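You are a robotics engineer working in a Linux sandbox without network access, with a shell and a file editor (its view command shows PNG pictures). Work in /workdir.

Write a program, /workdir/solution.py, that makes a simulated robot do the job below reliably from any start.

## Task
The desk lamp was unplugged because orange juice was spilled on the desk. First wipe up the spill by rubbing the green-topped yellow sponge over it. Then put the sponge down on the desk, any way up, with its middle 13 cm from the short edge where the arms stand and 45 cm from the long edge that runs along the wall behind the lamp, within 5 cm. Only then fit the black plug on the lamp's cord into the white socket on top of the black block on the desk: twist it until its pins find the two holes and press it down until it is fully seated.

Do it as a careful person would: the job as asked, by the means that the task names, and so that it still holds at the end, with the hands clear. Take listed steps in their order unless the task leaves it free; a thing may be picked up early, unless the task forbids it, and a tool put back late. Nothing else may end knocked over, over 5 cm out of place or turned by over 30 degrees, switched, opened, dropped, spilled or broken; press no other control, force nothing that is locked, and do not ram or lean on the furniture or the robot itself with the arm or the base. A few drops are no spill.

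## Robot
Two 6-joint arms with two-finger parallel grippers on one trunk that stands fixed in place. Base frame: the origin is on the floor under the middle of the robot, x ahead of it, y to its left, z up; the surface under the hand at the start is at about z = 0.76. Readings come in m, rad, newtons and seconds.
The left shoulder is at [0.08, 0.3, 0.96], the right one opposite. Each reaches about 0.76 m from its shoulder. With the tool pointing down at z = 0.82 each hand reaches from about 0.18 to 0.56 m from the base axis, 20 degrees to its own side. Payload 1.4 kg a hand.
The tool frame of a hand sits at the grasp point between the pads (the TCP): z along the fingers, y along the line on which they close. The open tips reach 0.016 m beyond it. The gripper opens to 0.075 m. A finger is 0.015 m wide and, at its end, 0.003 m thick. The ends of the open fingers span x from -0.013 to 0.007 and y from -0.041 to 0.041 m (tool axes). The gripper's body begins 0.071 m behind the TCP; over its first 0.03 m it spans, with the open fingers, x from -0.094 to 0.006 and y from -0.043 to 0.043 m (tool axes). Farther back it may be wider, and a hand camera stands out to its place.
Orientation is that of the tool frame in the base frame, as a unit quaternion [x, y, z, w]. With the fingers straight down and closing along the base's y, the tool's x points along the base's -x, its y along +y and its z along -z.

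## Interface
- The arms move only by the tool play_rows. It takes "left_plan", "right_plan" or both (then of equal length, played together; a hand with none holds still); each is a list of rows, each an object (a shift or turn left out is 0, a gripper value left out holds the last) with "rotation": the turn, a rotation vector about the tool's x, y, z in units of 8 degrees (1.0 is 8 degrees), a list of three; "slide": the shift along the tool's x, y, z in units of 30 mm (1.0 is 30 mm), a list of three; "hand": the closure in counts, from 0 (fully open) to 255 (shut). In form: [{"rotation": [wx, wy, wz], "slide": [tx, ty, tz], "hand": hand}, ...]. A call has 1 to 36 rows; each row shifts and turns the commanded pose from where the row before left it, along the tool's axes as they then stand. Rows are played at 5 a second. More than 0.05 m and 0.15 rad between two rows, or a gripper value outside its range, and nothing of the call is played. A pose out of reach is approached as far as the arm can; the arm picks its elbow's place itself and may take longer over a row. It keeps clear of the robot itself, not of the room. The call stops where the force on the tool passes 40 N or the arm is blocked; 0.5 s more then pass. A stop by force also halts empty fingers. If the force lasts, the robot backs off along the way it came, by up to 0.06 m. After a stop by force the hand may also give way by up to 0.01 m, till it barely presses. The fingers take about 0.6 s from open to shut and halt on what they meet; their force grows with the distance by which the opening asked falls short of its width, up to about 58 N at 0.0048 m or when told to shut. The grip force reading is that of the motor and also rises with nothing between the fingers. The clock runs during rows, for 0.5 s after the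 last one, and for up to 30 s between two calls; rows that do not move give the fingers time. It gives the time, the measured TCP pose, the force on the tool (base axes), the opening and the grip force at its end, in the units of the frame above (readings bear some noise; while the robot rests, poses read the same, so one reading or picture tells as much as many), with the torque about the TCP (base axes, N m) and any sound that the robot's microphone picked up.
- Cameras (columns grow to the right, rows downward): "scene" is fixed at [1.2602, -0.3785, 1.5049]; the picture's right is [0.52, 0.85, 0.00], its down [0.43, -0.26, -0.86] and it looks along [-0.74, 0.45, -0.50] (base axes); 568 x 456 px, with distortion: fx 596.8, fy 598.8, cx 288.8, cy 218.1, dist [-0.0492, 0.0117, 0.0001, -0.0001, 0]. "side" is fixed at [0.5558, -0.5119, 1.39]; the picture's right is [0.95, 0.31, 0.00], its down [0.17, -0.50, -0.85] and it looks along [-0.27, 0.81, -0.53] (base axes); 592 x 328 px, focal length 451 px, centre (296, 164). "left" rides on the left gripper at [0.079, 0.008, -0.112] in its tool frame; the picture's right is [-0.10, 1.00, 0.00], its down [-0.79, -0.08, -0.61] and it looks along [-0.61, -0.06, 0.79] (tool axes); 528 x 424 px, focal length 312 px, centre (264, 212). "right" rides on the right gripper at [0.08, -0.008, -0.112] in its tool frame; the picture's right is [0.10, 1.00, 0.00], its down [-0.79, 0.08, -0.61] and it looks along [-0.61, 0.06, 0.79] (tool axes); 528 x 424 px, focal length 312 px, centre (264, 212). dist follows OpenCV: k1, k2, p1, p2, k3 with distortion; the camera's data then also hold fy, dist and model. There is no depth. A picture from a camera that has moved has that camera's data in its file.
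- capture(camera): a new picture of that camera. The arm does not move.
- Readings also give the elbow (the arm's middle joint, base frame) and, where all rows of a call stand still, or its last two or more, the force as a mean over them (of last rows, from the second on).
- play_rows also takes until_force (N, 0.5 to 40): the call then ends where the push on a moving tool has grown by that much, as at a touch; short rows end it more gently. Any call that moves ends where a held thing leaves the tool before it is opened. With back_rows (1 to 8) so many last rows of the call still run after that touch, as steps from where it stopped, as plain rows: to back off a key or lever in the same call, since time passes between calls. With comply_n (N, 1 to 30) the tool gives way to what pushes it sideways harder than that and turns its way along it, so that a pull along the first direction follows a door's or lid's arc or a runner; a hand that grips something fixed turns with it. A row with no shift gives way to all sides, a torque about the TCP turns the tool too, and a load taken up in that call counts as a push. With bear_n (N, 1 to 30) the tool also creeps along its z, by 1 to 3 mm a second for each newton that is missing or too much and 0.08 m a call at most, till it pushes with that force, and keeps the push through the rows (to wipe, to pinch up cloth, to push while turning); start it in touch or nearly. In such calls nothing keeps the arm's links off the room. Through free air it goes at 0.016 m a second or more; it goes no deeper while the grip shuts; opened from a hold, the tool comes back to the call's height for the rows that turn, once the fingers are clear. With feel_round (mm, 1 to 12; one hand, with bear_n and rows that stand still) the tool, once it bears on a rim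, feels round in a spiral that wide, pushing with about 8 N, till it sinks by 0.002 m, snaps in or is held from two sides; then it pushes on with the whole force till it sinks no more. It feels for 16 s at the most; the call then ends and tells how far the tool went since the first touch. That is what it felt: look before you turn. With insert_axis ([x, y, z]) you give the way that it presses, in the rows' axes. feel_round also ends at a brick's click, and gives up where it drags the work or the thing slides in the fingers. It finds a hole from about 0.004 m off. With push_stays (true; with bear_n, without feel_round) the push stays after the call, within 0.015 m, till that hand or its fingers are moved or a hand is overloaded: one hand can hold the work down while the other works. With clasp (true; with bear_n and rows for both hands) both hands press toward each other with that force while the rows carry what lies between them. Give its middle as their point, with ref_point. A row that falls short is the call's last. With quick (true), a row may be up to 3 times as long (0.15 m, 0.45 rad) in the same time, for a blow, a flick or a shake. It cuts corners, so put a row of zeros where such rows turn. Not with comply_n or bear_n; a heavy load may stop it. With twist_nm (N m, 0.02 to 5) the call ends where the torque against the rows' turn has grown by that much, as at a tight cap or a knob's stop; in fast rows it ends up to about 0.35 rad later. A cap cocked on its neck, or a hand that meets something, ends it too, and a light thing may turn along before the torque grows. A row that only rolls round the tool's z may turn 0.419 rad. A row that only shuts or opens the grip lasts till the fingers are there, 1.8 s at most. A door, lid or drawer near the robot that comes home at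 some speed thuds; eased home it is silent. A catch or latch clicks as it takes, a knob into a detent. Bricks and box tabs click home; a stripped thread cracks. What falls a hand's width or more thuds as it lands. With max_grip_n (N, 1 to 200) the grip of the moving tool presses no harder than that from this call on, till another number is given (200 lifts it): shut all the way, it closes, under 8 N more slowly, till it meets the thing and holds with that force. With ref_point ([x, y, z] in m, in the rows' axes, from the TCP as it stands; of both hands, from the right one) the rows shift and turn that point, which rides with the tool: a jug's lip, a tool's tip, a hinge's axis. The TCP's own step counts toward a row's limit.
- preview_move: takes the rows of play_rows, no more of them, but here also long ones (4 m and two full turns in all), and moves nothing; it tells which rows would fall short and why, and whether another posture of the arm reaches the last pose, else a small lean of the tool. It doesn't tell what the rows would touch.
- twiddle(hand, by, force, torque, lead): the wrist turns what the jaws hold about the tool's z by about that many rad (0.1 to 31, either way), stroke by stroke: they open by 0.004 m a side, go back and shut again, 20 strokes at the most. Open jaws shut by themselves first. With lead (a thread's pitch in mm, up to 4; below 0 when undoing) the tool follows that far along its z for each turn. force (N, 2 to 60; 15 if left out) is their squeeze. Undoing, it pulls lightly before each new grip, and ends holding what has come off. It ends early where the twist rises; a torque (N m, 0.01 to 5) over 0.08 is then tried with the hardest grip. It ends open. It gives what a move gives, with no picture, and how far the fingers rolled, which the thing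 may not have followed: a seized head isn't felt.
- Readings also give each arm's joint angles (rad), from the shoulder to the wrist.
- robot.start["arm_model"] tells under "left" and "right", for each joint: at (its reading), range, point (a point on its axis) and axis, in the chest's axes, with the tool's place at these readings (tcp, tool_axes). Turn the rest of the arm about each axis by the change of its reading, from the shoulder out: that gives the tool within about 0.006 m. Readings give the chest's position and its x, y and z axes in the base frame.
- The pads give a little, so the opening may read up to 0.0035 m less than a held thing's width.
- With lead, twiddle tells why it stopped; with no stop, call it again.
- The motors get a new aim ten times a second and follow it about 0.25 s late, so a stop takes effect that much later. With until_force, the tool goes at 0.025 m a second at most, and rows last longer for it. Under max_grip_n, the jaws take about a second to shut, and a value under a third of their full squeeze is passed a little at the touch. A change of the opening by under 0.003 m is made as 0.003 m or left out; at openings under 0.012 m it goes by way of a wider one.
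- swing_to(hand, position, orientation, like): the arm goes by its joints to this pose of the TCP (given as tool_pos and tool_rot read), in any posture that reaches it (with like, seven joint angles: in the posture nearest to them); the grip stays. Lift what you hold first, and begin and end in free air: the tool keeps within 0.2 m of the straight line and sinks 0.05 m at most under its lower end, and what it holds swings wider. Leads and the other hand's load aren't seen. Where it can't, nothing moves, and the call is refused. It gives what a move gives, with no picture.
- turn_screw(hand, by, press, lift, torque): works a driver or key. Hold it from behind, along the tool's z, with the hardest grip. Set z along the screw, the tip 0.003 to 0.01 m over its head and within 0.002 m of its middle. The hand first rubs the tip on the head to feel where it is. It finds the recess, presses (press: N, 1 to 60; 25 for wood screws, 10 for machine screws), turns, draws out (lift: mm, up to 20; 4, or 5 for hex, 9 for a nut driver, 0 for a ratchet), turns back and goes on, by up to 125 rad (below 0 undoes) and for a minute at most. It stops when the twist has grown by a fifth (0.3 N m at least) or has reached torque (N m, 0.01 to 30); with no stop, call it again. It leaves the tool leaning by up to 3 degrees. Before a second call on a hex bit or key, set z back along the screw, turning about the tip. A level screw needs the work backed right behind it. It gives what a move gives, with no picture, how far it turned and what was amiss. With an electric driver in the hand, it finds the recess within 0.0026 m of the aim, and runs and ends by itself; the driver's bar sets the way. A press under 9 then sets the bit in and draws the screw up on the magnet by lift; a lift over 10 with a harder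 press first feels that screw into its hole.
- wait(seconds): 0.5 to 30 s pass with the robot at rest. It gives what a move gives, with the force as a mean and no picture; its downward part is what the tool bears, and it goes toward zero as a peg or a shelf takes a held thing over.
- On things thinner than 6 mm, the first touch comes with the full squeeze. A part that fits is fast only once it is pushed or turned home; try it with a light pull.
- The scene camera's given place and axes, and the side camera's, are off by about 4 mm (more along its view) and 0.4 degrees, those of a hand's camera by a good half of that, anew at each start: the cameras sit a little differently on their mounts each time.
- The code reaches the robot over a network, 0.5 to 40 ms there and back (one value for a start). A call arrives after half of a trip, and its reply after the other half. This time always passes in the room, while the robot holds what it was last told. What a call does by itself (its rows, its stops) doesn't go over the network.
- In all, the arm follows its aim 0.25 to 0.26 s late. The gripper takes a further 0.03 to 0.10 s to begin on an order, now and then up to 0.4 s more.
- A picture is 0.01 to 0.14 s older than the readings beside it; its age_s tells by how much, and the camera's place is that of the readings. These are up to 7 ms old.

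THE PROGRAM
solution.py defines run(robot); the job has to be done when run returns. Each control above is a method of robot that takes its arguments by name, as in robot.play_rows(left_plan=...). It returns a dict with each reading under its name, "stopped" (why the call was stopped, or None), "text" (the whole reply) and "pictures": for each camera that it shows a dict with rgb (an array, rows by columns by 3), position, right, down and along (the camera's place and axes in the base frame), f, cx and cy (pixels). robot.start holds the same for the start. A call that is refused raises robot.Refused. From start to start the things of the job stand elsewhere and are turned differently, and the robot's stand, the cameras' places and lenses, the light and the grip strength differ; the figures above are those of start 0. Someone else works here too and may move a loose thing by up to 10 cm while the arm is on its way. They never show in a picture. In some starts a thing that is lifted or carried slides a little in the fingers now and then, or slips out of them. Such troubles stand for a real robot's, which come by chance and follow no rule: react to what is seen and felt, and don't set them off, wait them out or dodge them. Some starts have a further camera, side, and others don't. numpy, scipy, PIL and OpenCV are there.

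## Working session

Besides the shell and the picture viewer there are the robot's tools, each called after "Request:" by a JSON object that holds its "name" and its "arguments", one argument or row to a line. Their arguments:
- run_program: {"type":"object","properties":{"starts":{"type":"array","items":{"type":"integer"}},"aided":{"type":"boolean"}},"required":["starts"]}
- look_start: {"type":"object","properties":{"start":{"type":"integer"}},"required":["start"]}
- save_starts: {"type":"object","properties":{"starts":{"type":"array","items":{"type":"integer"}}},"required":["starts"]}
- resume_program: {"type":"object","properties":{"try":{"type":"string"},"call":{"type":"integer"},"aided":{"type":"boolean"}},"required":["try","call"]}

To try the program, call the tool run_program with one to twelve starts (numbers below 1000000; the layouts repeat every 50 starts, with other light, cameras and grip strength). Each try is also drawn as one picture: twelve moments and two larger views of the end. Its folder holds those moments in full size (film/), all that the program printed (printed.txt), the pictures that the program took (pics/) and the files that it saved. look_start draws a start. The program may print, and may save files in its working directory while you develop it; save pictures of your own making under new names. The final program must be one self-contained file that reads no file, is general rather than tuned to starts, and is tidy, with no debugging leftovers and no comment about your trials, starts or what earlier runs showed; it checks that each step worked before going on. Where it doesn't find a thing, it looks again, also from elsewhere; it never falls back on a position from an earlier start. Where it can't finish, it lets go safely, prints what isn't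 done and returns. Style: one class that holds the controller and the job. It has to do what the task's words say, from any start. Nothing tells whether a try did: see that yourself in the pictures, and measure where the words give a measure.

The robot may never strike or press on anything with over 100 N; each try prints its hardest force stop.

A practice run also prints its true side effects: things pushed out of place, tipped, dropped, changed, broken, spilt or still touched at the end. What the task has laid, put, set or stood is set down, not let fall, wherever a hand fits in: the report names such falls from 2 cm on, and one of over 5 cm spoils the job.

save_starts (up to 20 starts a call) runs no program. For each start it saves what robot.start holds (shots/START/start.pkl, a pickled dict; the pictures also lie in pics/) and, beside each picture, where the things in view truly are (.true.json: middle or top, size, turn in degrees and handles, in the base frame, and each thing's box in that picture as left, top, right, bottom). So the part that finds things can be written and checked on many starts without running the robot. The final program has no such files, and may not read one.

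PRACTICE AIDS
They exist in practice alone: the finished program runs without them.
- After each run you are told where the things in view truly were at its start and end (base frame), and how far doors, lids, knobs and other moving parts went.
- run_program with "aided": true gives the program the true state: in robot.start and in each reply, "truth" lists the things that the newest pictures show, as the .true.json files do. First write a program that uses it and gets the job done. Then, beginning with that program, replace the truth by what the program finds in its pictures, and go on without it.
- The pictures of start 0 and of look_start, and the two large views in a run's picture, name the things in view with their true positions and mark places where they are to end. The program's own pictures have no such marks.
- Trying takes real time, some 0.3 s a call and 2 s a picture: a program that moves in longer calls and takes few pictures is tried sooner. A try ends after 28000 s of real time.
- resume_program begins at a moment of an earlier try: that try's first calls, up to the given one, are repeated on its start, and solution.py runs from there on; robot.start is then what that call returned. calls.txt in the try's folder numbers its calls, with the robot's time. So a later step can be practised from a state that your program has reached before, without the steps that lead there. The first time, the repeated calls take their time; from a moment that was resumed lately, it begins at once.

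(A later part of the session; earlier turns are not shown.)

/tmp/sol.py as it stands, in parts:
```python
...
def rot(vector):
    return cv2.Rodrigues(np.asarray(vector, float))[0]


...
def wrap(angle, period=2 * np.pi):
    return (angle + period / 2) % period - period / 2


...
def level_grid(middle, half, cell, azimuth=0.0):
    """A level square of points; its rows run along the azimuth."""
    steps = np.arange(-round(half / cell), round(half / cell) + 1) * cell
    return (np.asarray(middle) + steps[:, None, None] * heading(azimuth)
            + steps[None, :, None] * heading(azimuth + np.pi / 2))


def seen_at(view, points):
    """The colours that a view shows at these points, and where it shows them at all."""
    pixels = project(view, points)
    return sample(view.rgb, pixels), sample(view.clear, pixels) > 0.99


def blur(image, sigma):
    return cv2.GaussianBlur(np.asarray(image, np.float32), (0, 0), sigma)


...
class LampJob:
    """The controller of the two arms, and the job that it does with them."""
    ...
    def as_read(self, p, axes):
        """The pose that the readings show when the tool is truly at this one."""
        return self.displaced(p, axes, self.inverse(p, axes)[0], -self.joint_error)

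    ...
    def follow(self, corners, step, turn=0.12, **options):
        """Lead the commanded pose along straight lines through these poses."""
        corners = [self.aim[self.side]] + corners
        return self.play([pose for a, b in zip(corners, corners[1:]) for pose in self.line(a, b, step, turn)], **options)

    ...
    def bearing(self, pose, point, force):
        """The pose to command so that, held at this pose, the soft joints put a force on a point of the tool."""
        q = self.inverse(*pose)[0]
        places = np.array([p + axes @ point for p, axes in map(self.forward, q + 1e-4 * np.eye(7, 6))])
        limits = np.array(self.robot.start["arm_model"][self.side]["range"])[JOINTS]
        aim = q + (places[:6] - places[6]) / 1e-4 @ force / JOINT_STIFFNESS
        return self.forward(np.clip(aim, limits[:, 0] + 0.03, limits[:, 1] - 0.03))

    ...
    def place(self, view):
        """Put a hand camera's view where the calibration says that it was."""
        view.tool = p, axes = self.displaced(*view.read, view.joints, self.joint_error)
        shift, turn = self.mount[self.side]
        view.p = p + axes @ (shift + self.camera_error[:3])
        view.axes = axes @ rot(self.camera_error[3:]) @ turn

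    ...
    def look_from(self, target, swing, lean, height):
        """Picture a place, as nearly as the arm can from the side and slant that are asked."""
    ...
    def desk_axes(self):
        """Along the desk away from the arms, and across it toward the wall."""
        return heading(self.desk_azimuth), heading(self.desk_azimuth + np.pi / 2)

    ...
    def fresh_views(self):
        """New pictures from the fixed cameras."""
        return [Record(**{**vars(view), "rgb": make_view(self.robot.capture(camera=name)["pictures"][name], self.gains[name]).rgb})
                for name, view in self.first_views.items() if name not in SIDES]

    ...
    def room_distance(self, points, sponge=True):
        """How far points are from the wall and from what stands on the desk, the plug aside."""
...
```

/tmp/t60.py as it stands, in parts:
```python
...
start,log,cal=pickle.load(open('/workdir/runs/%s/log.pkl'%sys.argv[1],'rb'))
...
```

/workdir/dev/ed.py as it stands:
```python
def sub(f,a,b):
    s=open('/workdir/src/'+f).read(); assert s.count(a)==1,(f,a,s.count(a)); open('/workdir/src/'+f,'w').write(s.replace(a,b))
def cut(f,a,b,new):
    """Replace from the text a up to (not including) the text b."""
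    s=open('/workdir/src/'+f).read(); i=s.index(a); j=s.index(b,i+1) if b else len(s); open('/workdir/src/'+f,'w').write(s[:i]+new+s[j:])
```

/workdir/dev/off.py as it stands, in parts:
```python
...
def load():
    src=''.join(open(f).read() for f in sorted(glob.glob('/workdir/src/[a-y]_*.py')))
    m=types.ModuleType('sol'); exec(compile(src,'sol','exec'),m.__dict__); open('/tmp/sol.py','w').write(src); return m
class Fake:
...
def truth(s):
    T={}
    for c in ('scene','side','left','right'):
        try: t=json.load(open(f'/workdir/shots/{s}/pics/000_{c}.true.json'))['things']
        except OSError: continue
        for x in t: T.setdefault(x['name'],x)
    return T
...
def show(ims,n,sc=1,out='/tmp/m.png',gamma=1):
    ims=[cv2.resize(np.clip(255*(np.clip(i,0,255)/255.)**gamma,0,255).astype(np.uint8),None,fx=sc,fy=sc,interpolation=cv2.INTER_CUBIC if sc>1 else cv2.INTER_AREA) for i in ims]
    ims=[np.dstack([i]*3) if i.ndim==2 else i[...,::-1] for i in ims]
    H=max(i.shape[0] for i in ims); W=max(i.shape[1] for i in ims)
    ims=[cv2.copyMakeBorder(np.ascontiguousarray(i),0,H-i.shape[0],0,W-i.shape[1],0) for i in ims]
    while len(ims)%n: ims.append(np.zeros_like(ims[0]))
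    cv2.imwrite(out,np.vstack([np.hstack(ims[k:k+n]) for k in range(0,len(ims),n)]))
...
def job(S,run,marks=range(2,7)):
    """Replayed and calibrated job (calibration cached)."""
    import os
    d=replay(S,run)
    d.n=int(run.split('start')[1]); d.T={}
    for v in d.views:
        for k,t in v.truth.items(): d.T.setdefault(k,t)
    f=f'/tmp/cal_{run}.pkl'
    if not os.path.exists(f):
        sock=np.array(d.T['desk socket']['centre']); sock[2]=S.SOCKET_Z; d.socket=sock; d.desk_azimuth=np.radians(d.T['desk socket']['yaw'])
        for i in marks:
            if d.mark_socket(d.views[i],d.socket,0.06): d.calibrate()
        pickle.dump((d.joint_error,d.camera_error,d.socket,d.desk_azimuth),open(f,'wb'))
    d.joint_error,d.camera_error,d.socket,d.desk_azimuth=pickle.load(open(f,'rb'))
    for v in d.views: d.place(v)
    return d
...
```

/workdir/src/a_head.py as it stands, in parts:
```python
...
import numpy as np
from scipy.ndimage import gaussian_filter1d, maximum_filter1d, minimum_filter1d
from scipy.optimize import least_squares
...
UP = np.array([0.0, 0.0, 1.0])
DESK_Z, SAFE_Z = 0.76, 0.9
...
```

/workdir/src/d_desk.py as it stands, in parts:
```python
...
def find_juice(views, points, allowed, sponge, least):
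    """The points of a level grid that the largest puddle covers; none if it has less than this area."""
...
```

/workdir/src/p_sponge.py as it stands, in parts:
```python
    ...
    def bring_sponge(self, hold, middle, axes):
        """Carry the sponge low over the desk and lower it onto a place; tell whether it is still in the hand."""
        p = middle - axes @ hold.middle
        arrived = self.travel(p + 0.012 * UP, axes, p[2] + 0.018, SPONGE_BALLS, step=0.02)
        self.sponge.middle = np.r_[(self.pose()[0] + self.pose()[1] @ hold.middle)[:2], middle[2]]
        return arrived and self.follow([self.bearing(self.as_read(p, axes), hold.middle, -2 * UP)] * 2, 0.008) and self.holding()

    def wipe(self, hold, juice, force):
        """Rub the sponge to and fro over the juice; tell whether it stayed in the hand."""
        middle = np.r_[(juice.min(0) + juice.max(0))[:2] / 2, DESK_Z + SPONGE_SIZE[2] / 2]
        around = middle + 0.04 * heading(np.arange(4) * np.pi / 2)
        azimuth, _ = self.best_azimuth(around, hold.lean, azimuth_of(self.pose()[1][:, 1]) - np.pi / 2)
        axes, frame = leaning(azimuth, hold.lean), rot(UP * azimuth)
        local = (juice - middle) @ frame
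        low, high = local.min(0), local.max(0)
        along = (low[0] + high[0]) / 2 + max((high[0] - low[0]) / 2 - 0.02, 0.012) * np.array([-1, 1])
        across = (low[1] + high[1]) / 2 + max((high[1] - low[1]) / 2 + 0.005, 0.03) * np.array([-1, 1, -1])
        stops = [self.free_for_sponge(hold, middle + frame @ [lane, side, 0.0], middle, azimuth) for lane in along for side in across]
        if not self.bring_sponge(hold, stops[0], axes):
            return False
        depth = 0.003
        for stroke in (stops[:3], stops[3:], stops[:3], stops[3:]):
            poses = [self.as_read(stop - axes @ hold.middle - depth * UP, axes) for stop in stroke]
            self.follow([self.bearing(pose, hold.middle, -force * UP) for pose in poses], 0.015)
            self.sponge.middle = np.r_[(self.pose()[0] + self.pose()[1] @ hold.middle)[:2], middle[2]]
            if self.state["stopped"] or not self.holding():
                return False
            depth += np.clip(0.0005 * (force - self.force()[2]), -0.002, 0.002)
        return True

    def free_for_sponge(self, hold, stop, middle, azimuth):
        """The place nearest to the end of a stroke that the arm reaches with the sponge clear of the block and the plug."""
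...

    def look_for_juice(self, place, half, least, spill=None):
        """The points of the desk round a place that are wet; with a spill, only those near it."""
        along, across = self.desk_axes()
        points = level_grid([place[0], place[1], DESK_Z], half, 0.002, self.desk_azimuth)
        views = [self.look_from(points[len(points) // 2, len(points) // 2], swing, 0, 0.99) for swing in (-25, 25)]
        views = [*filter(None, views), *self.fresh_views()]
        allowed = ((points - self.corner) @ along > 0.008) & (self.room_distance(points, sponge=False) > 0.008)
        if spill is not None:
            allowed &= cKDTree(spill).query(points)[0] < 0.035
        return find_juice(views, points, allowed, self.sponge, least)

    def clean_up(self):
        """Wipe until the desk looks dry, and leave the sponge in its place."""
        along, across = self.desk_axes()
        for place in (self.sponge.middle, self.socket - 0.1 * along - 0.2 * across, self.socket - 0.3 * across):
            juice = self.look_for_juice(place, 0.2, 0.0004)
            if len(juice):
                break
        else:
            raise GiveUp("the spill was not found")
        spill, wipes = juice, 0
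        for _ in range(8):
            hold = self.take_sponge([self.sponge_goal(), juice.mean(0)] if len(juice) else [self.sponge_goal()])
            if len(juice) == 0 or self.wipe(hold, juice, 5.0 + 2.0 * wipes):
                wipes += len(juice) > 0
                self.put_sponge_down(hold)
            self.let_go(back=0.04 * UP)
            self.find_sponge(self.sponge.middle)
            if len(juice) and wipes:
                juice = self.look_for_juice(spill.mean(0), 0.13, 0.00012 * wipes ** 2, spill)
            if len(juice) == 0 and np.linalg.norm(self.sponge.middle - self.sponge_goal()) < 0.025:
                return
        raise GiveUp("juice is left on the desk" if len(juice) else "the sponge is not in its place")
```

View /tmp/m.png

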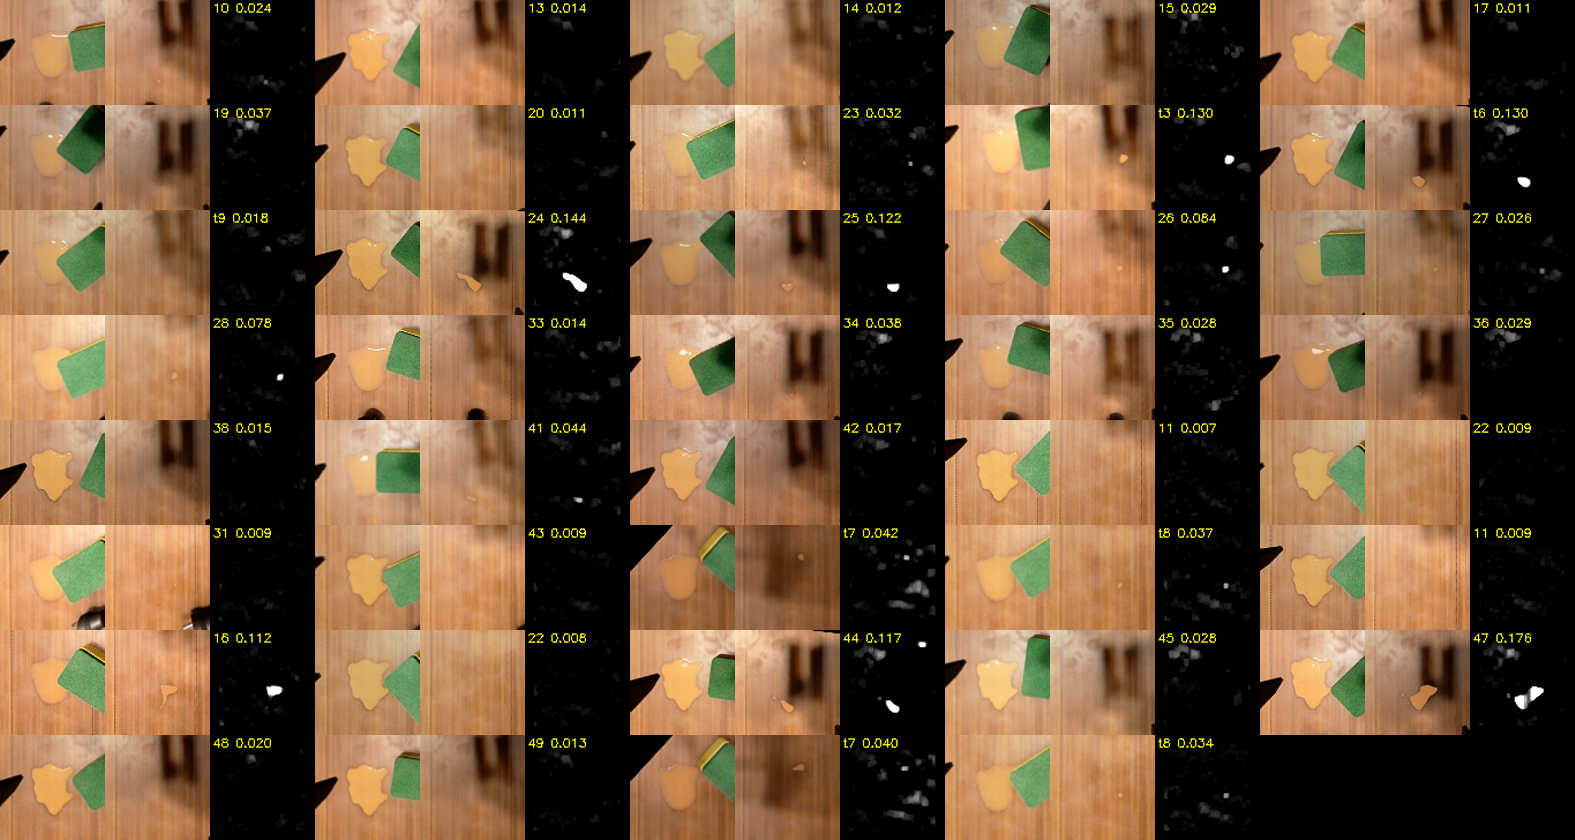

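```bash
cd /workdir && cp -r src /tmp/src_bak7 && cat dev/ed.py && python3 - <<'E'
import sys; sys.path.insert(0,'dev')
from ed import *
sub('src/a_head.py','maximum_filter1d, minimum_filter1d','maximum_filter1d, median_filter, minimum_filter1d')
open('src/d_desk.py','a').write('''

def find_drops(views, points, allowed, least):
    """The points at which all views show a patch that stands out by this much; the grid's rows run along the wood's grain."""
    contrast = np.ones(points.shape[:2], np.float32)
    for view in views:
        rgb, seen = seen_at(view, points)
        level = blur(np.log(rgb + 10) @ [0.0, 1.0, -0.55], 0.7)
        rise = (level - median_filter(level, (25, 1))) * cv2.erode(seen.astype(np.uint8), np.ones((5, 5)))
        contrast = np.minimum(contrast, cv2.dilate(rise, np.ones((2, 2))))
    return points[(cv2.morphologyEx(contrast, cv2.MORPH_OPEN, np.ones((3, 3))) > least) & allowed]
''')
f='src/p_sponge.py'
cut(f,'        low, high = local.min(0), local.max(0)','            self.follow([self.bearing(pose, hold.middle, -force','''        centre, half = (local.max(0) + local.min(0)) / 2, np.maximum(np.ptp(local, axis=0) / 2, 0.025) + [-0.005, 0.02, 0.0]
        lanes = [[self.free_for_sponge(hold, middle + frame @ (centre + half * [lane, side, 0]), middle, azimuth)
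                  for side in (-1, 1, -1)] for lane in (-1, 0, 1, 0.5, -0.5)]
        if not self.bring_sponge(hold, lanes[0][0], axes):
            return False
        depth = 0.003
        for lane in lanes:
            poses = [self.as_read(stop - axes @ hold.middle - depth * UP, axes) for stop in lane]
''')
cut(f,'    def look_for_juice','    def clean_up','''    def look_for_juice(self, place, half, spill=None, wipes=0):
        """The points of the desk round a place that are wet; after wiping, what is left near the spill."""
        along, across = self.desk_axes()
        points = level_grid([place[0], place[1], DESK_Z], half, 0.002, self.desk_azimuth)
        close = [*filter(None, (self.look_from([place[0], place[1], DESK_Z], swing, 0, 0.99) for swing in (-25, 25)))]
        views = close + self.fresh_views()
        allowed = ((points - self.corner) @ along > 0.008) & (self.room_distance(points, sponge=False) > 0.008)
        if spill is None:
            return find_juice(views, points, allowed, self.sponge, 0.0004)
        allowed &= cKDTree(spill).query(points)[0] < 0.035
        juice = find_juice(views, points, allowed, self.sponge, 0.00012 * wipes ** 2)
        if len(close) < 2:
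            return juice
        return np.vstack([juice, find_drops(close, points, allowed & (self.room_distance(points) > 0.035), 0.03 + 0.025 * wipes ** 1.5)])

''')
sub(f,'self.look_for_juice(place, 0.2, 0.0004)','self.look_for_juice(place, 0.2)')
sub(f,'0.13, 0.00012 * wipes ** 2, spill)','0.13, spill, wipes)')
E
sed -n 75,100p src/p_sponge.py; python3 dev/rep.py 046 22 | head -90
```

```text
def sub(f,a,b):
    s=open('/workdir/src/'+f).read(); assert s.count(a)==1,(f,a,s.count(a)); open('/workdir/src/'+f,'w').write(s.replace(a,b))
def cut(f,a,b,new):
    """Replace from the text a up to (not including) the text b."""
    s=open('/workdir/src/'+f).read(); i=s.index(a); j=s.index(b,i+1) if b else len(s); open('/workdir/src/'+f,'w').write(s[:i]+new+s[j:])

    def wipe(self, hold, juice, force):
        """Rub the sponge to and fro over the juice; tell whether it stayed in the hand."""
        middle = np.r_[(juice.min(0) + juice.max(0))[:2] / 2, DESK_Z + SPONGE_SIZE[2] / 2]
        around = middle + 0.04 * heading(np.arange(4) * np.pi / 2)
        azimuth, _ = self.best_azimuth(around, hold.lean, azimuth_of(self.pose()[1][:, 1]) - np.pi / 2)
        axes, frame = leaning(azimuth, hold.lean), rot(UP * azimuth)
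        local = (juice - middle) @ frame
        low, high = local.min(0), local.max(0)
        along = (low[0] + high[0]) / 2 + max((high[0] - low[0]) / 2 - 0.02, 0.012) * np.array([-1, 1])
        across = (low[1] + high[1]) / 2 + max((high[1] - low[1]) / 2 + 0.005, 0.03) * np.array([-1, 1, -1])
        stops = [self.free_for_sponge(hold, middle + frame @ [lane, side, 0.0], middle, azimuth) for lane in along for side in across]
        if not self.bring_sponge(hold, stops[0], axes):
            return False
        depth = 0.003
        for stroke in (stops[:3], stops[3:], stops[:3], stops[3:]):
            poses = [self.as_read(stop - axes @ hold.middle - depth * UP, axes) for stop in stroke]
            self.follow([self.bearing(pose, hold.middle, -force * UP) for pose in poses], 0.015)
            self.sponge.middle = np.r_[(self.pose()[0] + self.pose()[1] @ hold.middle)[:2], middle[2]]
            if self.state["stopped"] or not self.holding():
                return False
            depth += np.clip(0.0005 * (force - self.force()[2]), -0.002, 0.002)
        return True

    def free_for_sponge(self, hold, stop, middle, azimuth):
        """The place nearest to the end of a stroke that the arm reaches with the sponge clear of the block and the plug."""
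== 22
 19 sponge [546.1 162.6 775.5] 42 ([0.547, 0.17, 0.776])
 46 plug [704.2 98.1 778.3] tilt 2 pins 81 match 0.88 sure 0.26 n5 ([0.704, 0.106, 0.789], 89.0, 1)
 55 juice 42.2 cm2 [547.1 64.6 760.0]
 64 took sponge p [542.4 160.2 782.8] az 40 lean 35 F [1.6, -0.6, 0.3] w 0.0431 ([0.549, 0.17, 0.777])
 72 wiped True p [544.4 41.0 778.7] az -22 lean 33 F [-5.9, 6.8, 7.5] w 0.036 ([0.555, 0.051, 0.776])
 76 put goal [529.6 -107.7 775.5] p [525.0 -101.0 785.0] az -41 lean 35 F [-6.1, 4.7, 2.9] w 0.0361 ([0.534, -0.096, 0.777])
 83 sponge [533.4 -107.3 775.5] 139 ([0.535, -0.096, 0.776])
 91 juice 0.0 cm2 
110 plug [703.7 98.2 778.6] tilt 2 pins 85 match 0.88 sure 0.47 n5 ([0.704, 0.106, 0.789], 89.0, 1)
110 take True 63 merit 1.00/c0.0
130 took p [692.5 98.9 815.9] az 25 lean 65 F [-1.2, -0.6, 2.7] w 0.0242 ([0.702, 0.108, 0.79], 86.0, 0)
135 inspect [0.4 0.5 -1.3] [-10.0 -3.1 -1.0] 0.75
136 attitude -10.01 tilt 0
136 attitude -10.01 tilt 0
136 shift -0.41 [619.3 209.3 777.7] tilt 55
143 laid p [593.8 205.4 801.0] az -77 lean 71 F [-1.2, 0.6, 2.0] w 0.0242 ([0.617, 0.213, 0.785], -25.0, 53)
167 plug [662.1 199.6 779.3] tilt 104 pins 140 match 0.82 sure 0.11 n5 ([0.659, 0.197, 0.778], -48.0, 105)
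167 shift -0.74 [668.7 149.4 778.9] tilt 25
167 take False 70 merit -0.09/c0.7
183 took p [662.4 195.5 789.9] az -111 lean 43 F [-1.6, -1.2, 4.0] w 0.035 ([0.669, 0.199, 0.778], -35.0, 105)
189 inspect [1.2 0.0 0.6] [-1.0 -1.5 -3.5] 0.59
190 attitude -1.03 tilt 12
190 attitude -1.03 tilt 12
190 shift -0.36 [668.7 149.4 778.9] tilt 25
196 laid p [668.3 151.8 791.3] az -45 lean 45 F [-1.0, -0.7, 2.1] w 0.0349 ([0.677, 0.149, 0.788], 71.0, 25)
220 plug [693.8 136.3 779.2] tilt 103 pins 150 match 0.75 sure 0.03 n5 ([0.692, 0.133, 0.778], -35.0, 105)
220 shift -0.58 [598.7 242.0 775.2] tilt 55
220 take False 90 merit -0.01/c0.0
236 took p [693.7 133.0 790.6] az -105 lean 41 F [-3.0, 0.3, 3.1] w 0.035 ([0.703, 0.136, 0.778], -33.0, 105)
246 laid p [600.5 240.9 789.6] az -77 lean 36 F [5.1, 1.3, 6.0] w 0.035 ([0.605, 0.237, 0.782], 25.0, 53)
269 plug [636.5 220.1 778.7] tilt 104 pins 160 match 0.81 sure 0.30 n5 ([0.634, 0.217, 0.778], -30.0, 105)
269 shift -0.57 [626.4 295.2 777.7] tilt 25
269 take False 70 merit 0.54/c0.0
285 took p [634.8 216.4 790.3] az -108 lean 43 F [-5.2, 1.5, 3.6] w 0.0349 ([0.642, 0.221, 0.778], -27.0, 105)
288 ! stopped in row 1 (left hand): the held thing left the tool; the comman []
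288 laid p [630.5 218.6 812.9] az -107 lean 44 F [4.6, -2.0, 0.6] w 0.0 ([0.646, 0.222, 0.778], -19.0, 90)
312 plug [650.5 226.4 776.3] tilt 89 pins 161 match 0.85 sure 0.09 n5 ([0.646, 0.223, 0.778], -19.0, 90)
312 shift -0.59 [604.2 205.6 778.1] tilt 25
312 take True 65 merit -0.18/c0.0
333 MISSED p [601.1 195.9 889.5] az -107 lean 62 F [-0.2, 0.8, -2.7] w 0.0421 ([0.669, 0.213, 0.778], -105.0, 105)
353 plug [670.7 217.0 779.2] tilt 103 pins 167 match 0.82 sure 0.08 n5 ([0.669, 0.213, 0.778], -105.0, 105)
353 shift -0.84 [592.7 292.1 778.0] tilt 90
353 take False 110 merit 0.13/c0.0
369 took p [667.3 211.1 786.0] az -107 lean 31 F [-0.3, -0.2, 3.8] w 0.0356 ([0.672, 0.212, 0.778], -93.0, 105)
377 laid p [594.2 288.2 785.1] az -84 lean 21 F [-2.8, 0.9, 0.9] w 0.0356 ([0.597, 0.285, 0.778], 4.0, 94)
381 ! ['left hand out of reach, approached as far as the arm can: ro']
401 plug [652.3 252.2 778.4] tilt 103 pins 141 match 0.82 sure 0.20 n5 ([0.645, 0.249, 0.778], -55.0, 105)
401 shift -1.04 [627.3 281.6 778.2] tilt 25
401 take True 63 merit -0.25/c1.2
422 MISSED p [620.4 208.3 880.7] az -121 lean 41 F [-5.2, 3.2, -1.6] w 0.0421 ([0.654, 0.249, 0.777], -46.0, 105)
442 plug [660.5 252.5 778.4] tilt 103 pins 143 match 0.74 sure 0.10 n5 ([0.654, 0.249, 0.777], -46.0, 105)
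442 shift -1.29 [581.5 275.6 774.7] tilt 55
442 take True 85 merit -0.31/c0.4
458 took p [645.8 227.0 781.5] az -114 lean 25 F [-8.9, 1.7, 4.7] w 0.0246 ([0.655, 0.25, 0.78], -46.0, 110)
464 inspect [-0.0 -0.1 1.1] [3.3 -3.0 4.8] 0.69
465 attitude -1.51 tilt 0
465 attitude -1.51 tilt 0
465 shift -0.89 [602.9 184.9 774.7] tilt 55
472 laid p [624.6 182.0 799.0] az -35 lean 42 F [-0.2, -0.2, 1.7] w 0.0245 ([0.614, 0.188, 0.781], 80.0, 56)
496 plug [638.9 191.5 779.1] tilt 103 pins 166 match 0.83 sure 0.25 n5 ([0.639, 0.188, 0.778], -19.0, 105)
496 shift 0.15 [592.4 324.4 778.0] tilt 90
496 take False 90 merit 0.41/c0.1
513 took p [639.8 187.7 788.3] az -94 lean 29 F [-7.1, 1.7, 2.4] w 0.035 ([0.645, 0.191, 0.778], -18.0, 104)
521 laid p [594.6 318.6 787.9] az -89 lean 5 F [1.1, -1.2, 3.8] w 0.0349 ([0.596, 0.319, 0.778], 0.0, 89)
544 plug [645.6 257.5 776.3] tilt 89 pins 158 match 0.81 sure 0.11 n5 ([0.64, 0.254, 0.778], -21.0, 90)
544 shift -0.39 [612.4 188.7 779.0] tilt 0
544 take True 65 merit -0.07/c0.0
563 MISSED p [589.9 229.1 886.9] az -109 lean 59 F [0.9, -0.2, -2.9] w 0.0419 ([0.652, 0.246, 0.778], -50.0, 105)
583 plug [658.0 249.9 778.6] tilt 103 pins 145 match 0.78 sure 0.24 n5 ([0.652, 0.246, 0.778], -50.0, 105)
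583 shift -1.21 [590.7 230.7 774.7] tilt 55
583 take True 65 merit -0.51/c1.2
602 MISSED p [621.5 209.9 881.8] az -114 lean 40 F [9.8, -4.5, -1.7] w 0.0424 ([0.655, 0.253, 0.777], -41.0, 105)
622 plug [659.1 257.0 779.0] tilt 104 pins 152 match 0.72 sure 0.05 n5 ([0.655, 0.253, 0.777], -41.0, 105)
622 shift -1.95 [611.6 191.0 778.5] tilt 25
622 take True 68 merit -0.72/c0.6
641 MISSED p [620.1 206.1 882.7] az -113 lean 48 F [4.3, -1.2, -3.4] w 0.042 ([0.656, 0.252, 0.778], -60.0, 105)
661 plug [659.9 256.2 778.4] tilt 104 pins 137 match 0.73 sure 0.06 n5 ([0.656, 0.252, 0.778], -60.0, 105)
661 shift -2.74 [627.4 280.7 780.6] tilt 25
661 take True 80 merit -0.58/c0.3
681 MISSED p [612.0 214.7 882.2] az -109 lean 47 F [-3.8, 2.3, -2.6] w 0.042 ([0.656, 0.252, 0.778], -58.0, 105)
701 plug [659.6 256.1 778.5] tilt 104 pins 170 match 0.73 sure 0.05 n5 ([0.656, 0.252, 0.778], -58.0, 105)
701 shift -2.13 [638.5 291.9 774.7] tilt 55
701 take True 65 merit -0.36/c0.0
719 MISSED p [625.7 196.1 882.3] az -105 lean 49 F [-5.4, 3.2, -0.8] w 0.042 ([0.656, 0.253, 0.778], -50.0, 105)
774 plug [660.0 257.0 778.1] tilt 103 pins 168 match 0.74 sure 0.04 n5 ([0.656, 0.253, 0.778], -50.0, 105)
774 shift -2.86 [611.8 190.2 778.7] tilt 25
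774 take True 70 merit -0.78/c0.6
794 MISSED p [622.1 204.0 883.1] az -110 lean 50 F [-0.2, 1.5, -2.6] w 0.042 ([0.656, 0.254, 0.778], -54.0, 105)
814 plug [659.0 257.8 779.3] tilt 104 pins 166 match 0.70 sure 0.07 n5 ([0.656, 0.254, 0.778], -54.0, 105)Traceback (most recent call last):
  File "<stdin>", line 3, in <module>
  File "/workdir/dev/ed.py", line 2, in sub
    s=open('/workdir/src/'+f).read(); assert s.count(a)==1,(f,a,s.count(a)); open('/workdir/src/'+f,'w').write(s.replace(a,b))
      ~~~~^^^^^^^^^^^^^^^^^^^
FileNotFoundError: [Errno 2] No such file or directory: '/workdir/src/src/a_head.py'
```

```bash
cd /workdir && python3 - <<'E'
import sys; sys.path.insert(0,'dev')
from ed import *
sub('a_head.py','maximum_filter1d, minimum_filter1d','maximum_filter1d, median_filter, minimum_filter1d')
open('src/d_desk.py','a').write('''

def find_drops(views, points, allowed, least):
    """The points at which all views show a patch that stands out by this much; the grid's rows run along the wood's grain."""
    contrast = np.ones(points.shape[:2], np.float32)
    for view in views:
        rgb, seen = seen_at(view, points)
        level = blur(np.log(rgb + 10) @ [0.0, 1.0, -0.55], 0.7)
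        rise = (level - median_filter(level, (25, 1))) * cv2.erode(seen.astype(np.uint8), np.ones((5, 5)))
        contrast = np.minimum(contrast, cv2.dilate(rise, np.ones((2, 2))))
    return points[(cv2.morphologyEx(contrast, cv2.MORPH_OPEN, np.ones((3, 3))) > least) & allowed]
''')
f='p_sponge.py'
cut(f,'        low, high = local.min(0), local.max(0)','            self.follow([self.bearing(pose, hold.middle, -force','''        centre, half = (local.max(0) + local.min(0)) / 2, np.maximum(np.ptp(local, axis=0) / 2, 0.025) + [-0.005, 0.02, 0.0]
        lanes = [[self.free_for_sponge(hold, middle + frame @ (centre + half * [lane, side, 0]), middle, azimuth)
                  for side in (-1, 1, -1)] for lane in (-1, 0, 1, 0.5, -0.5)]
        if not self.bring_sponge(hold, lanes[0][0], axes):
            return False
        depth = 0.003
        for lane in lanes:
            poses = [self.as_read(stop - axes @ hold.middle - depth * UP, axes) for stop in lane]
''')
cut(f,'    def look_for_juice','    def clean_up','''    def look_for_juice(self, place, half, spill=None, wipes=0):
        """The points of the desk round a place that are wet; after wiping, what is left near the spill."""
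        along, across = self.desk_axes()
        points = level_grid([place[0], place[1], DESK_Z], half, 0.002, self.desk_azimuth)
        close = [*filter(None, (self.look_from([place[0], place[1], DESK_Z], swing, 0, 0.99) for swing in (-25, 25)))]
        views = close + self.fresh_views()
        allowed = ((points - self.corner) @ along > 0.008) & (self.room_distance(points, sponge=False) > 0.008)
        if spill is None:
            return find_juice(views, points, allowed, self.sponge, 0.0004)
        allowed &= cKDTree(spill).query(points)[0] < 0.035
        juice = find_juice(views, points, allowed, self.sponge, 0.00012 * wipes ** 2)
        if len(close) < 2:
            return juice
        return np.vstack([juice, find_drops(close, points, allowed & (self.room_distance(points) > 0.035), 0.03 + 0.025 * wipes ** 1.5)])

''')
sub(f,'self.look_for_juice(place, 0.2, 0.0004)','self.look_for_juice(place, 0.2)')
sub(f,'0.13, 0.00012 * wipes ** 2, spill)','0.13, spill, wipes)')
E
python3 dev/rep.py 046; python3 dev/rep.py 045; python3 dev/rep.py 044; python3 dev/rep.py 041; cat /tmp/t60.py; cat dev/e19.py
```

```text
7 : P(t1 m0.82) J19.8 S W put J0.0 P(t1 m0.81) take(63 0.78/c0.2) a0.56 a0.56 s(0,-2,13 slip) s(0,-0,-6) p12 p15 !blocked p28 p11 p14 !force p34 p11 p14 !force p39 !force gap11.7 take(72 1.00/c0.0) p13 p16 !blocked p28 p13 p16 !blocked p34 p12 p15 !force p39 p12 p15 !force p43 gap1.0 take(70 1.00/c0.0) p13 p16 !blocked p28 p12 !force p15 p12 p15 !blocked p39 p12 !force p15 gap1.5 take(70 1.00/c0.0) p12 p16 snap p28 p12 p15 gap0.5 | calls 269
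8 : P(t2 m0.88) J30.4 S W put J0.0 P(t3 m0.89) shift-1.38 take(65 -0.32/c0.4) a-12.96 a-12.96 shift-0.57 laid P(t68 m0.73) take(82 0.70/c0.0) a0.70 a0.70 !hand): the held thing left the tool; the comman [] gapNone P(t89 m0.61) shift-6.46 | calls 209
11 : P(t1 m0.86) J43.0 S W put J0.0 P(t1 m0.88) take(65 0.55/c0.3) a0.93 a0.93 s(0,-0,12) s(-5,-4,-14) p16 p20 snap p28 p16 p20 !reach gap0.3 | calls 159
16 : P(t66 m0.71) J26.6 S W put !reach J1.2 S W put J0.0 P(t66 m0.74) take(65 0.99/c0.0) a0.97 a0.97 s(1,-0,12) s(2,-7,0) s(-0,-3,0) s(-3,-4,0) s(1,-3,1) s(-2,-0,1) s(1,-6,0) s(1,-4,0) a0.97 s(1,-0,13) s(-4,-3,-16) p14 p17 snap p28 p13 p16 gap0.4 | calls 264
22 : P(t2 m0.88) J42.2 S W put J0.0 P(t2 m0.88) take(63 1.00/c0.0) a-10.01 a-10.01 shift-0.41 laid P(t104 m0.82) shift-0.74 take(ring70 -0.09/c0.7) a-1.03 a-1.03 shift-0.36 laid P(t103 m0.75) shift-0.58 take(ring90 -0.01/c0.0) laid P(t104 m0.81) shift-0.57 take(ring70 0.54/c0.0) !hand): the held thing left the tool; the comman [] laid P(t89 m0.85) shift-0.59 take(65 -0.18/c0.0) MISSED P(t103 m0.82) shift-0.84 take(ring110 0.13/c0.0) laid !reach P(t103 m0.82) shift-1.04 take(63 -0.25/c1.2) MISSED P(t103 m0.74) shift-1.29 take(85 -0.31/c0.4) a-1.51 a-1.51 shift-0.89 laid P(t103 m0.83) shift0.15 take(ring90 0.41/c0.1) laid P(t89 m0.81) shift-0.39 take(65 -0.07/c0.0) MISSED P(t103 m0.78) shift-1.21 take(65 -0.51/c1.2) MISSED P(t104 m0.72) shift-1.95 take(68 -0.72/c0.6) MISSED P(t104 m0.73) shift-2.74 take(80 -0.58/c0.3) MISSED P(t104 m0.73) shift-2.13 take(65 -0.36/c0.0) MISSED P(t103 m0.74) shift-2.86 take(70 -0.78/c0.6) MISSED P(t104 m0.70) shift-2.50 take(70 -1.02/c0.0) !reach !reach !reach !reach !reach !reach MISSED | calls 829
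44 : P(t2 m0.80) J45.0 S W put J0.0 P(t3 m0.83) take(50 1.00/c0.0) a0.99 a0.99 s(-0,-0,10) s(-3,-2,-12) p19 snap p23 !reach gap0.7 | calls 149
45 : P(t5 m0.71) J43.5 S W put J0.0 P(t6 m0.72) take(50 1.00/c0.0) a0.94 a0.94 s(0,0,13) s(-0,-2,-15) p19 snap p24 gap0.3 | calls 144
47 : P(t89 m0.82) J44.0 S W put J9.0 S W put J0.0 P(t88 m0.84) shift0.71 take(ring100 1.00/c0.0) laid P(t90 m0.87) take(50 0.94/c0.0) !blocked !reach MISSED P(t89 m0.89) take(50 0.97/c0.0) a0.95 a0.95 s(-2,0,11) s(-1,-1,-7 slip) p19 p24 p28 p19 p24 p34 p19 p24 !blocked p39 p19 p23 snap p43 gap0.5 | calls 237
48 : P(t2 m0.87) J42.3 S W put J0.0 P(t3 m0.85) take(50 1.00/c0.0) a0.99 a0.99 s(-0,-1,13) s(-1,1,-14) p19 snap p24 gap0.4 | calls 143
49 : P(t3 m0.81) J42.9 S W put J0.0 P(t1 m0.79) take(55 0.96/c0.0) a0.93 a0.93 s(-1,0,12) s(-2,-1,-14) p19 snap p24 gap0.6 | calls 151
7 : P(t1 m0.82) J20.4 S W put J0.0 P(t1 m0.83) take(63 1.00) a0.98 a0.98 s(0,0,10) s(2,0,-13) p15 p19 snap p28 p15 !blocked p19 !force p28 !force gap1.0 | calls 144
8 : P(t3 m0.90) J30.4 S W put J0.0 P(t3 m0.88) shift-1.17 take(65 -0.07) a-13.26 a-13.26 shift-0.64 laid P(t69 m0.73) shift0.32 take(70 0.83) laid P(t71 m0.70) take(68 0.77) a0.76 a0.76 s(2,-0,12) s(1,1,0) s(1,1,0) s(1,0,-0) s(7,-0,-0) !reach s(1,1,0) s(1,-1,0) s(1,3,-0) !reach s(2,2,0) !reach s(3,2,-0) s(-2,1,0) s(-5,5,0 slip) s(5,-3,1 slip) s(-3,6,1 slip) s(7,-4,2 slip) s(-0,-2,1) !reach s(1,2,1) s(-1,2,0) s(5,-1,1) !reach s(-6,3,0 slip) s(3,3,1 slip) s(-3,6,1 slip) s(4,-1,1) s(3,-1,1) s(4,4,0) s(6,4,1) s(-3,4,0) s(-3,4,1) s(9,-3,0 slip) s(7,1,-0) s(-7,2,-0) s(-3,8,-4) !reach s(4,11,-8) p15 !blocked p19 !blocked p28 p15 !blocked p19 !force p34 p15 p19 !blocked p39 p15 p19 !blocked p43 gapNone P(t70 m0.65) shift-2.92 | calls 507
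11 : P(t1 m0.89) J42.8 S W put !reach J0.0 P(t1 m0.87) take(60 1.00) MISSED P(t90 m0.81) shift-3.33 take(63 -0.62) !reach !reach !reach !reach !reach MISSED P(t89 m0.81) shift-3.40 take(60 -0.56) !reach !reach !reach !reach !reach MISSED P(t89 m0.70) shift-3.60 take(63 -0.52) !reach !reach !reach !reach !reach MISSED P(t89 m0.79) shift-3.57 take(63 -0.56) !reach !reach !reach !reach MISSED P(t91 m0.73) shift-3.62 take(60 -0.63) !reach !reach !reach !reach MISSED P(t89 m0.82) shift-3.44 take(63 -0.49) !reach !reach !reach !reach !reach MISSED P(t90 m0.83) shift-3.63 take(60 -0.62) !reach !reach !reach !reach !reach MISSED P(t90 m0.73) shift-3.54 take(68 -0.57) !reach !reach !reach !reach !reach MISSED P(t89 m0.79) shift-3.25 take(65 -0.54) !reach !reach !reach !reach !reach MISSED P(t90 m0.68) shift-3.39 take(65 -0.58) !reach !reach !reach !reach MISSED P(t88 m0.80) shift-2.54 take(65 -0.37) !reach !reach !reach !reach !reach MISSED P(t88 m0.67) shift-3.14 take(60 -0.51) !reach !reach !reach !reach MISSED P(t89 m0.77) shift-3.39 take(63 -0.51) !reach !reach !reach !reach MISSED P(t90 m0.68) shift-3.45 take(63 -0.62) !reach !reach !reach !reach !reach !reach MISSED P(t89 m0.82) shift-3.34 take(60 -0.56) !reach !reach !reach !reach !reach MISSED | calls 646
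22 : P(t1 m0.89) J42.5 S W put J0.0 P(t1 m0.88) take(63 0.72) MISSED P(t100 m0.64) shift-4.35 | calls 144
31 : P(t89 m0.84) J21.9 S W put !reach J0.0 P(t89 m0.85) take(55 0.46) a-0.23 laid RGF P(t89 m0.87) shift0.48 take(ring-40 1.00) !hand): the held thing left the tool; the comman [] laid P(t89 m0.90) shift0.36 take(ring-70 0.78) laid P(t49 m0.85) take(55 1.00) a0.98 a0.98 s(-2,-1,12) s(-2,-2,-13) p15 p19 !blocked p28 p15 snap p19 !blocked p34 p15 p19 !blocked p34 gap0.5 | calls 257
43 : P(t88 m0.84) J43.0 S W put J0.0 P(t89 m0.84) shift0.09 take(ring110 0.58) laid P(t90 m0.86) shift0.34 take(90 0.74) laid P(t89 m0.79) take(50 0.78) !reach MISSED P(t89 m0.80) shift-0.46 take(55 0.07) MISSED P(t96 m0.75) shift-1.17 take(63 -0.04) MISSED P(t102 m0.72) shift-1.42 take(65 -0.13) !reach MISSED P(t89 m0.75) shift0.13 take(55 0.24) MISSED P(t96 m0.79) shift0.04 take(60 0.26) MISSED P(t100 m0.77) shift-0.27 take(60 0.23) MISSED P(t90 m0.78) take(55 0.45) MISSED P(t88 m0.74) take(55 0.56) a-11.82 laid RGT a0.98 a0.98 s(0,-0,12) s(-1,1,-10) p15 p19 !blocked p28 p15 !blocked p19 !force p34 p15 p19 !blocked p39 !force p15 !blocked p19 !force p43 gap4.5 take(50 1.00) p15 p19 snap p28 p15 p19 !blocked p28 gap0.8 | calls 522
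24 : P(t1 m0.83) J44.8 S W put J3.1 S W put J0.0 P(t1 m0.85) take(55 0.94) a0.93 a0.93 s(1,0,14) s(1,1,-13 slip) p15 p19 snap p28 gap0.3 | calls 169
25 : P(t1 m0.84) J33.5 S W put J0.0 P(t1 m0.82) take(45 0.93) a0.97 a0.97 s(1,0,12) s(-2,0,-13) p15 p19 snap p28 gap0.5 | calls 154
26 : P(t5 m0.85) J20.3 S W put J0.0 P(t6 m0.84) take(55 0.93) a0.94 a0.94 s(-0,2,12) s(-2,-2,-16) p15 p19 snap p28 gap0.4 | calls 159
27 : P(t2 m0.89) J24.7 S W put J0.0 P(t1 m0.87) take(60 0.94) a0.94 a0.94 s(2,2,12 slip) s(-1,-4,-14) p15 p19 snap p28 gap0.5 | calls 158
28 : P(t1 m0.87) J23.8 S W put J0.0 P(t1 m0.85) take(50 1.00) a0.99 a0.99 s(1,-0,9) s(-2,-2,-9) p15 p19 snap p28 gap0.2 | calls 160
33 : P(t9 m0.91) J29.2 S W put J0.0 P(t9 m0.89) take(55 0.94) a0.93 a0.93 s(-0,0,13) s(-1,-2,-13) p15 p19 snap p28 gap0.4 | calls 150
34 : P(t2 m0.80) J23.3 S W put J0.0 P(t1 m0.82) take(50 1.00) a1.00 a1.00 s(-0,0,13) s(0,-2,-11 slip) p15 p19 snap p28 gap0.5 | calls 146
35 : P(t5 m0.82) J27.0 S W put J0.0 P(t6 m0.85) take(50 1.00) a0.99 a0.99 s(1,1,13) s(-1,-2,-13) p15 p19 p28 p15 p19 !blocked p34 p15 p19 snap p39 !reach gap0.7 | calls 150
36 : P(t64 m0.74) J24.4 S W put J0.0 P(t64 m0.73) take(55 0.93) a0.93 a0.93 s(-1,-1,12) s(-2,-4,-14) p15 p19 snap p28 gap0.5 | calls 155
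38 : P(t1 m0.84) J41.7 S W put J0.0 P(t1 m0.84) take(45 1.00) a0.97 a0.97 s(-0,0,13) s(3,-1,-13 slip) p15 p19 snap p28 gap0.4 | calls 155
41 : P(t63 m0.87) J19.4 S W put J0.0 P(t63 m0.88) take(55 0.96) a0.96 a0.96 s(0,1,10) s(-4,-2,-12) p15 p19 p28 p15 p19 !blocked p34 p15 p19 snap p39 gap1.1 | calls 147
42 : P(t1 m0.79) J43.4 S W put J0.0 P(t1 m0.84) take(50 0.99) !hand): the held thing left the tool; the comman [] LOST P(t88 m0.78) shift0.53 take(100 1.00) laid P(t88 m0.84) take(70 0.94) a0.93 a0.93 s(1,0,14) s(-2,-2,-15) p15 p19 snap p28 !reach gap0.3 | calls 240
3 : P(t2 m0.87) J13.1 S W put J0.0 P(t1 m0.89) take(50 1.00) a1.00 a1.00 s(4,1,13) s(2,-2,-8 slip) p15 p20 !blocked p26 !blocked p31 !blocked p35 !blocked p38 gap0.6 | calls 157
6 : P(t1 m0.83) J43.2 S W put J1.5 S W put J0.0 P(t1 m0.79) take(50 1.00) a0.97 a0.97 s(2,-0,12) s(-2,-1,-13) p15 snap p20 gap1.1 | calls 184
9 : P(t5 m0.74) J19.2 S W put J0.0 P(t6 m0.72) take(50 1.00) a0.95 a0.95 s(-1,0,12) s(2,-0,-13 slip) p15 p20 snap p26 gap0.4 | calls 163
10 : P(t10 m0.83) J29.4 S W put J0.0 P(t9 m0.83) take(50 0.97) a0.95 a0.95 s(-0,-0,14) s(-1,-3,-14) p15 p20 snap p26 gap0.3 | calls 144
13 : P(t3 m0.71) J43.3 S W put J0.0 P(t1 m0.68) take(50 1.00) a0.97 a0.97 s(-1,-1,11) s(-3,-2,-14) p15 p20 snap p26 gap0.5 | calls 157
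14 : P(t2 m0.78) J42.5 S W put J0.0 P(t2 m0.76) take(50 1.00) a0.99 a0.99 s(-0,1,13) s(3,-4,-11 slip) p15 p20 p26 snap p31 gap0.1 | calls 161
15 : P(t1 m0.79) J21.4 S W put J0.0 P(t1 m0.79) take(50 1.00) a0.99 a0.99 s(1,-1,13) s(-6,-3,-9) p15 p20 !blocked p26 !blocked p31 !blocked p35 !blocked p38 gap0.2 | calls 153
17 : P(t6 m0.85) J42.0 S W put J0.0 P(t7 m0.84) take(50 0.95) a0.96 a0.96 s(1,-0,11) s(5,2,-12 slip) p15 p20 p26 snap p31 gap0.7 | calls 159
19 : P(t1 m0.77) J23.7 S W put J0.0 P(t1 m0.79) take(50 1.00) a1.00 a1.00 s(0,-0,10) s(-3,-2,-12) p15 p20 snap p26 gap0.5 | calls 146
20 : P(t5 m0.63) J43.0 S W put J0.0 P(t4 m0.61) take(63 0.84) a0.96 a0.96 s(2,0,13) s(0,-3,-0) s(-1,-2,-1) s(-4,-5,-13) p15 p20 !blocked p26 !blocked p31 !blocked p35 !force p38 gap4.2 take(75 0.97) !force p15 !blocked p20 snap p26 gap0.6 | calls 215
21 :  | calls 19
23 : P(t1 m0.83) J20.0 S W put J0.0 P(t1 m0.83) take(63 0.92) a0.92 a0.92 s(-0,-1,14) s(-2,-4,-15) p15 p20 snap p26 gap0.4 | calls 160
import pickle,sys,numpy as np
np.set_printoptions(precision=1,suppress=True,linewidth=200,floatmode='fixed')
start,log,cal=pickle.load(open('/workdir/runs/%s/log.pkl'%sys.argv[1],'rb'))
a,b=int(sys.argv[2]),int(sys.argv[3])
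for i,(name,k,r) in enumerate(log):
    if a<=i+1<=b and name=='play_rows':
        side='left' if 'left_plan' in k else 'right'
        t=[t for t in r.get('truth') or [] if t['name']=='lamp plug']
        print(i+1,len(k[side+'_plan']),{x:y for x,y in k.items() if 'plan' not in x},'t',r['time'],np.array(r[side+'_tool_pos'])*1000,r[side+'_wrist_force'],r[side+'_ft_torque'],t and (t[0]['centre'],t[0].get('tilt')),(r['stopped'] or '')[:300])
def run(robot):
    d=resumed(robot,RUN,CALL)
    hold=Record(**[n for n in d.notes if 'hold' in n][-1]['hold']); pt=middle_of(hold); d.shut=True
    def st(tag):
        d.show(tag+' t%.1f'%d.state['time'])
    st('begin')
    out=heading(d.radial(d.socket)); side=np.cross(UP,out)
    way=-UP+BIAS*out
    for f in (28,34,40,44,44):
        d.bear(pt,15*way); st('15')
        d.bear(pt,19*way); st('19')
        if 'snap' in d.state['text']: break
        d.bear(pt,f*way,1+(f>34),quick=True); st('%d'%f)
        if 'snap' in d.state['text']: break
    d.bear(pt,-2*UP); st('end')
```

```bash
cd /workdir && cat dev/moved.py; python3 dev/moved.py '046_*'; cat > /tmp/t85.py <<'E'
import sys; sys.path.insert(0,'/workdir/dev')
from off import *
S=load(); ims=[]
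for n in range(50):
    f=Fake(n); d=S.LampJob(f); T=truth(n); s=np.array(T['desk socket']['centre']); az=np.radians(T['desk socket']['yaw']); az=S.wrap(az,np.pi/2)
    rel=(np.array(T['lamp plug']['centre'])-s)@S.rot(S.UP*az)
    v=d.first_views['scene']; c=s+S.rot(S.UP*az)@[0.1,-0.08,0]; c[2]=0.765
    im=S.seen_at(v,S.level_grid(c,0.22,0.0028,az))[0]; im=np.ascontiguousarray(im*200/np.percentile(im,97))
    cv2.putText(im,'%d %d,%d'%(n,rel[0]*1000,rel[1]*1000),(2,11),0,0.4,(0,0,255),1); ims.append(im)
show(ims,10)
E
python3 /tmp/t85.py
```

```text
import pickle,glob,sys,numpy as np
# moved.py GLOB : other things that the truth shows moving
for f in sorted(sum([glob.glob('/workdir/runs/%s/log.pkl'%g) for g in sys.argv[1:]],[])):
    start,log,cal=pickle.load(open(f,'rb')); first={}; last={}; ev=[]
    az=cal['desk_azimuth']; c,s=np.cos(az),np.sin(az); rel=lambda p:(np.array([[c,s],[-s,c]])@(np.array(p[:2])-cal['socket'][:2])*1000).round().astype(int).tolist()
    plug=None; p0=None
    for i,(n,k,r) in enumerate(log):
        for t in r.get('truth') or []:
            nm=t['name']
            if nm=='lamp plug': plug=rel(t['centre'])+[round(1000*(t['centre'][2]-0.76))]; p0=p0 or plug
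        for t in r.get('truth') or []:
            nm=t['name']
            if nm in('sponge','lamp plug','lamp cord','coin') or 'centre' not in t or sum(u['name']==nm for u in r['truth'])>1: continue
            st=np.r_[np.array(t['centre'])*1000,t.get('yaw') or 0]; first.setdefault(nm,st); last.setdefault(nm,st)
            if abs(st-last[nm]).max()>3 and abs(st-first[nm])[:2].max()<150: ev.append('%s@%d %.0fmm %.0fdeg plug%s'%(nm,i+1,np.linalg.norm((st-first[nm])[:3]),st[3]-first[nm][3],plug)); last[nm]=st
    if ev: print(f.split('/')[-2],'plug0',p0,'|','; '.join(ev[:3]+ev[3:][-1:]))
046_start44 plug0 [58, -145, 29] | eraser@114 34mm 24deg plug[-62, -124, 59]; eraser@118 41mm 29deg plug[-65, -124, 63]
046_start7 plug0 [48, -141, 29] | eraser@109 25mm 23deg plug[-68, -140, 44]
```

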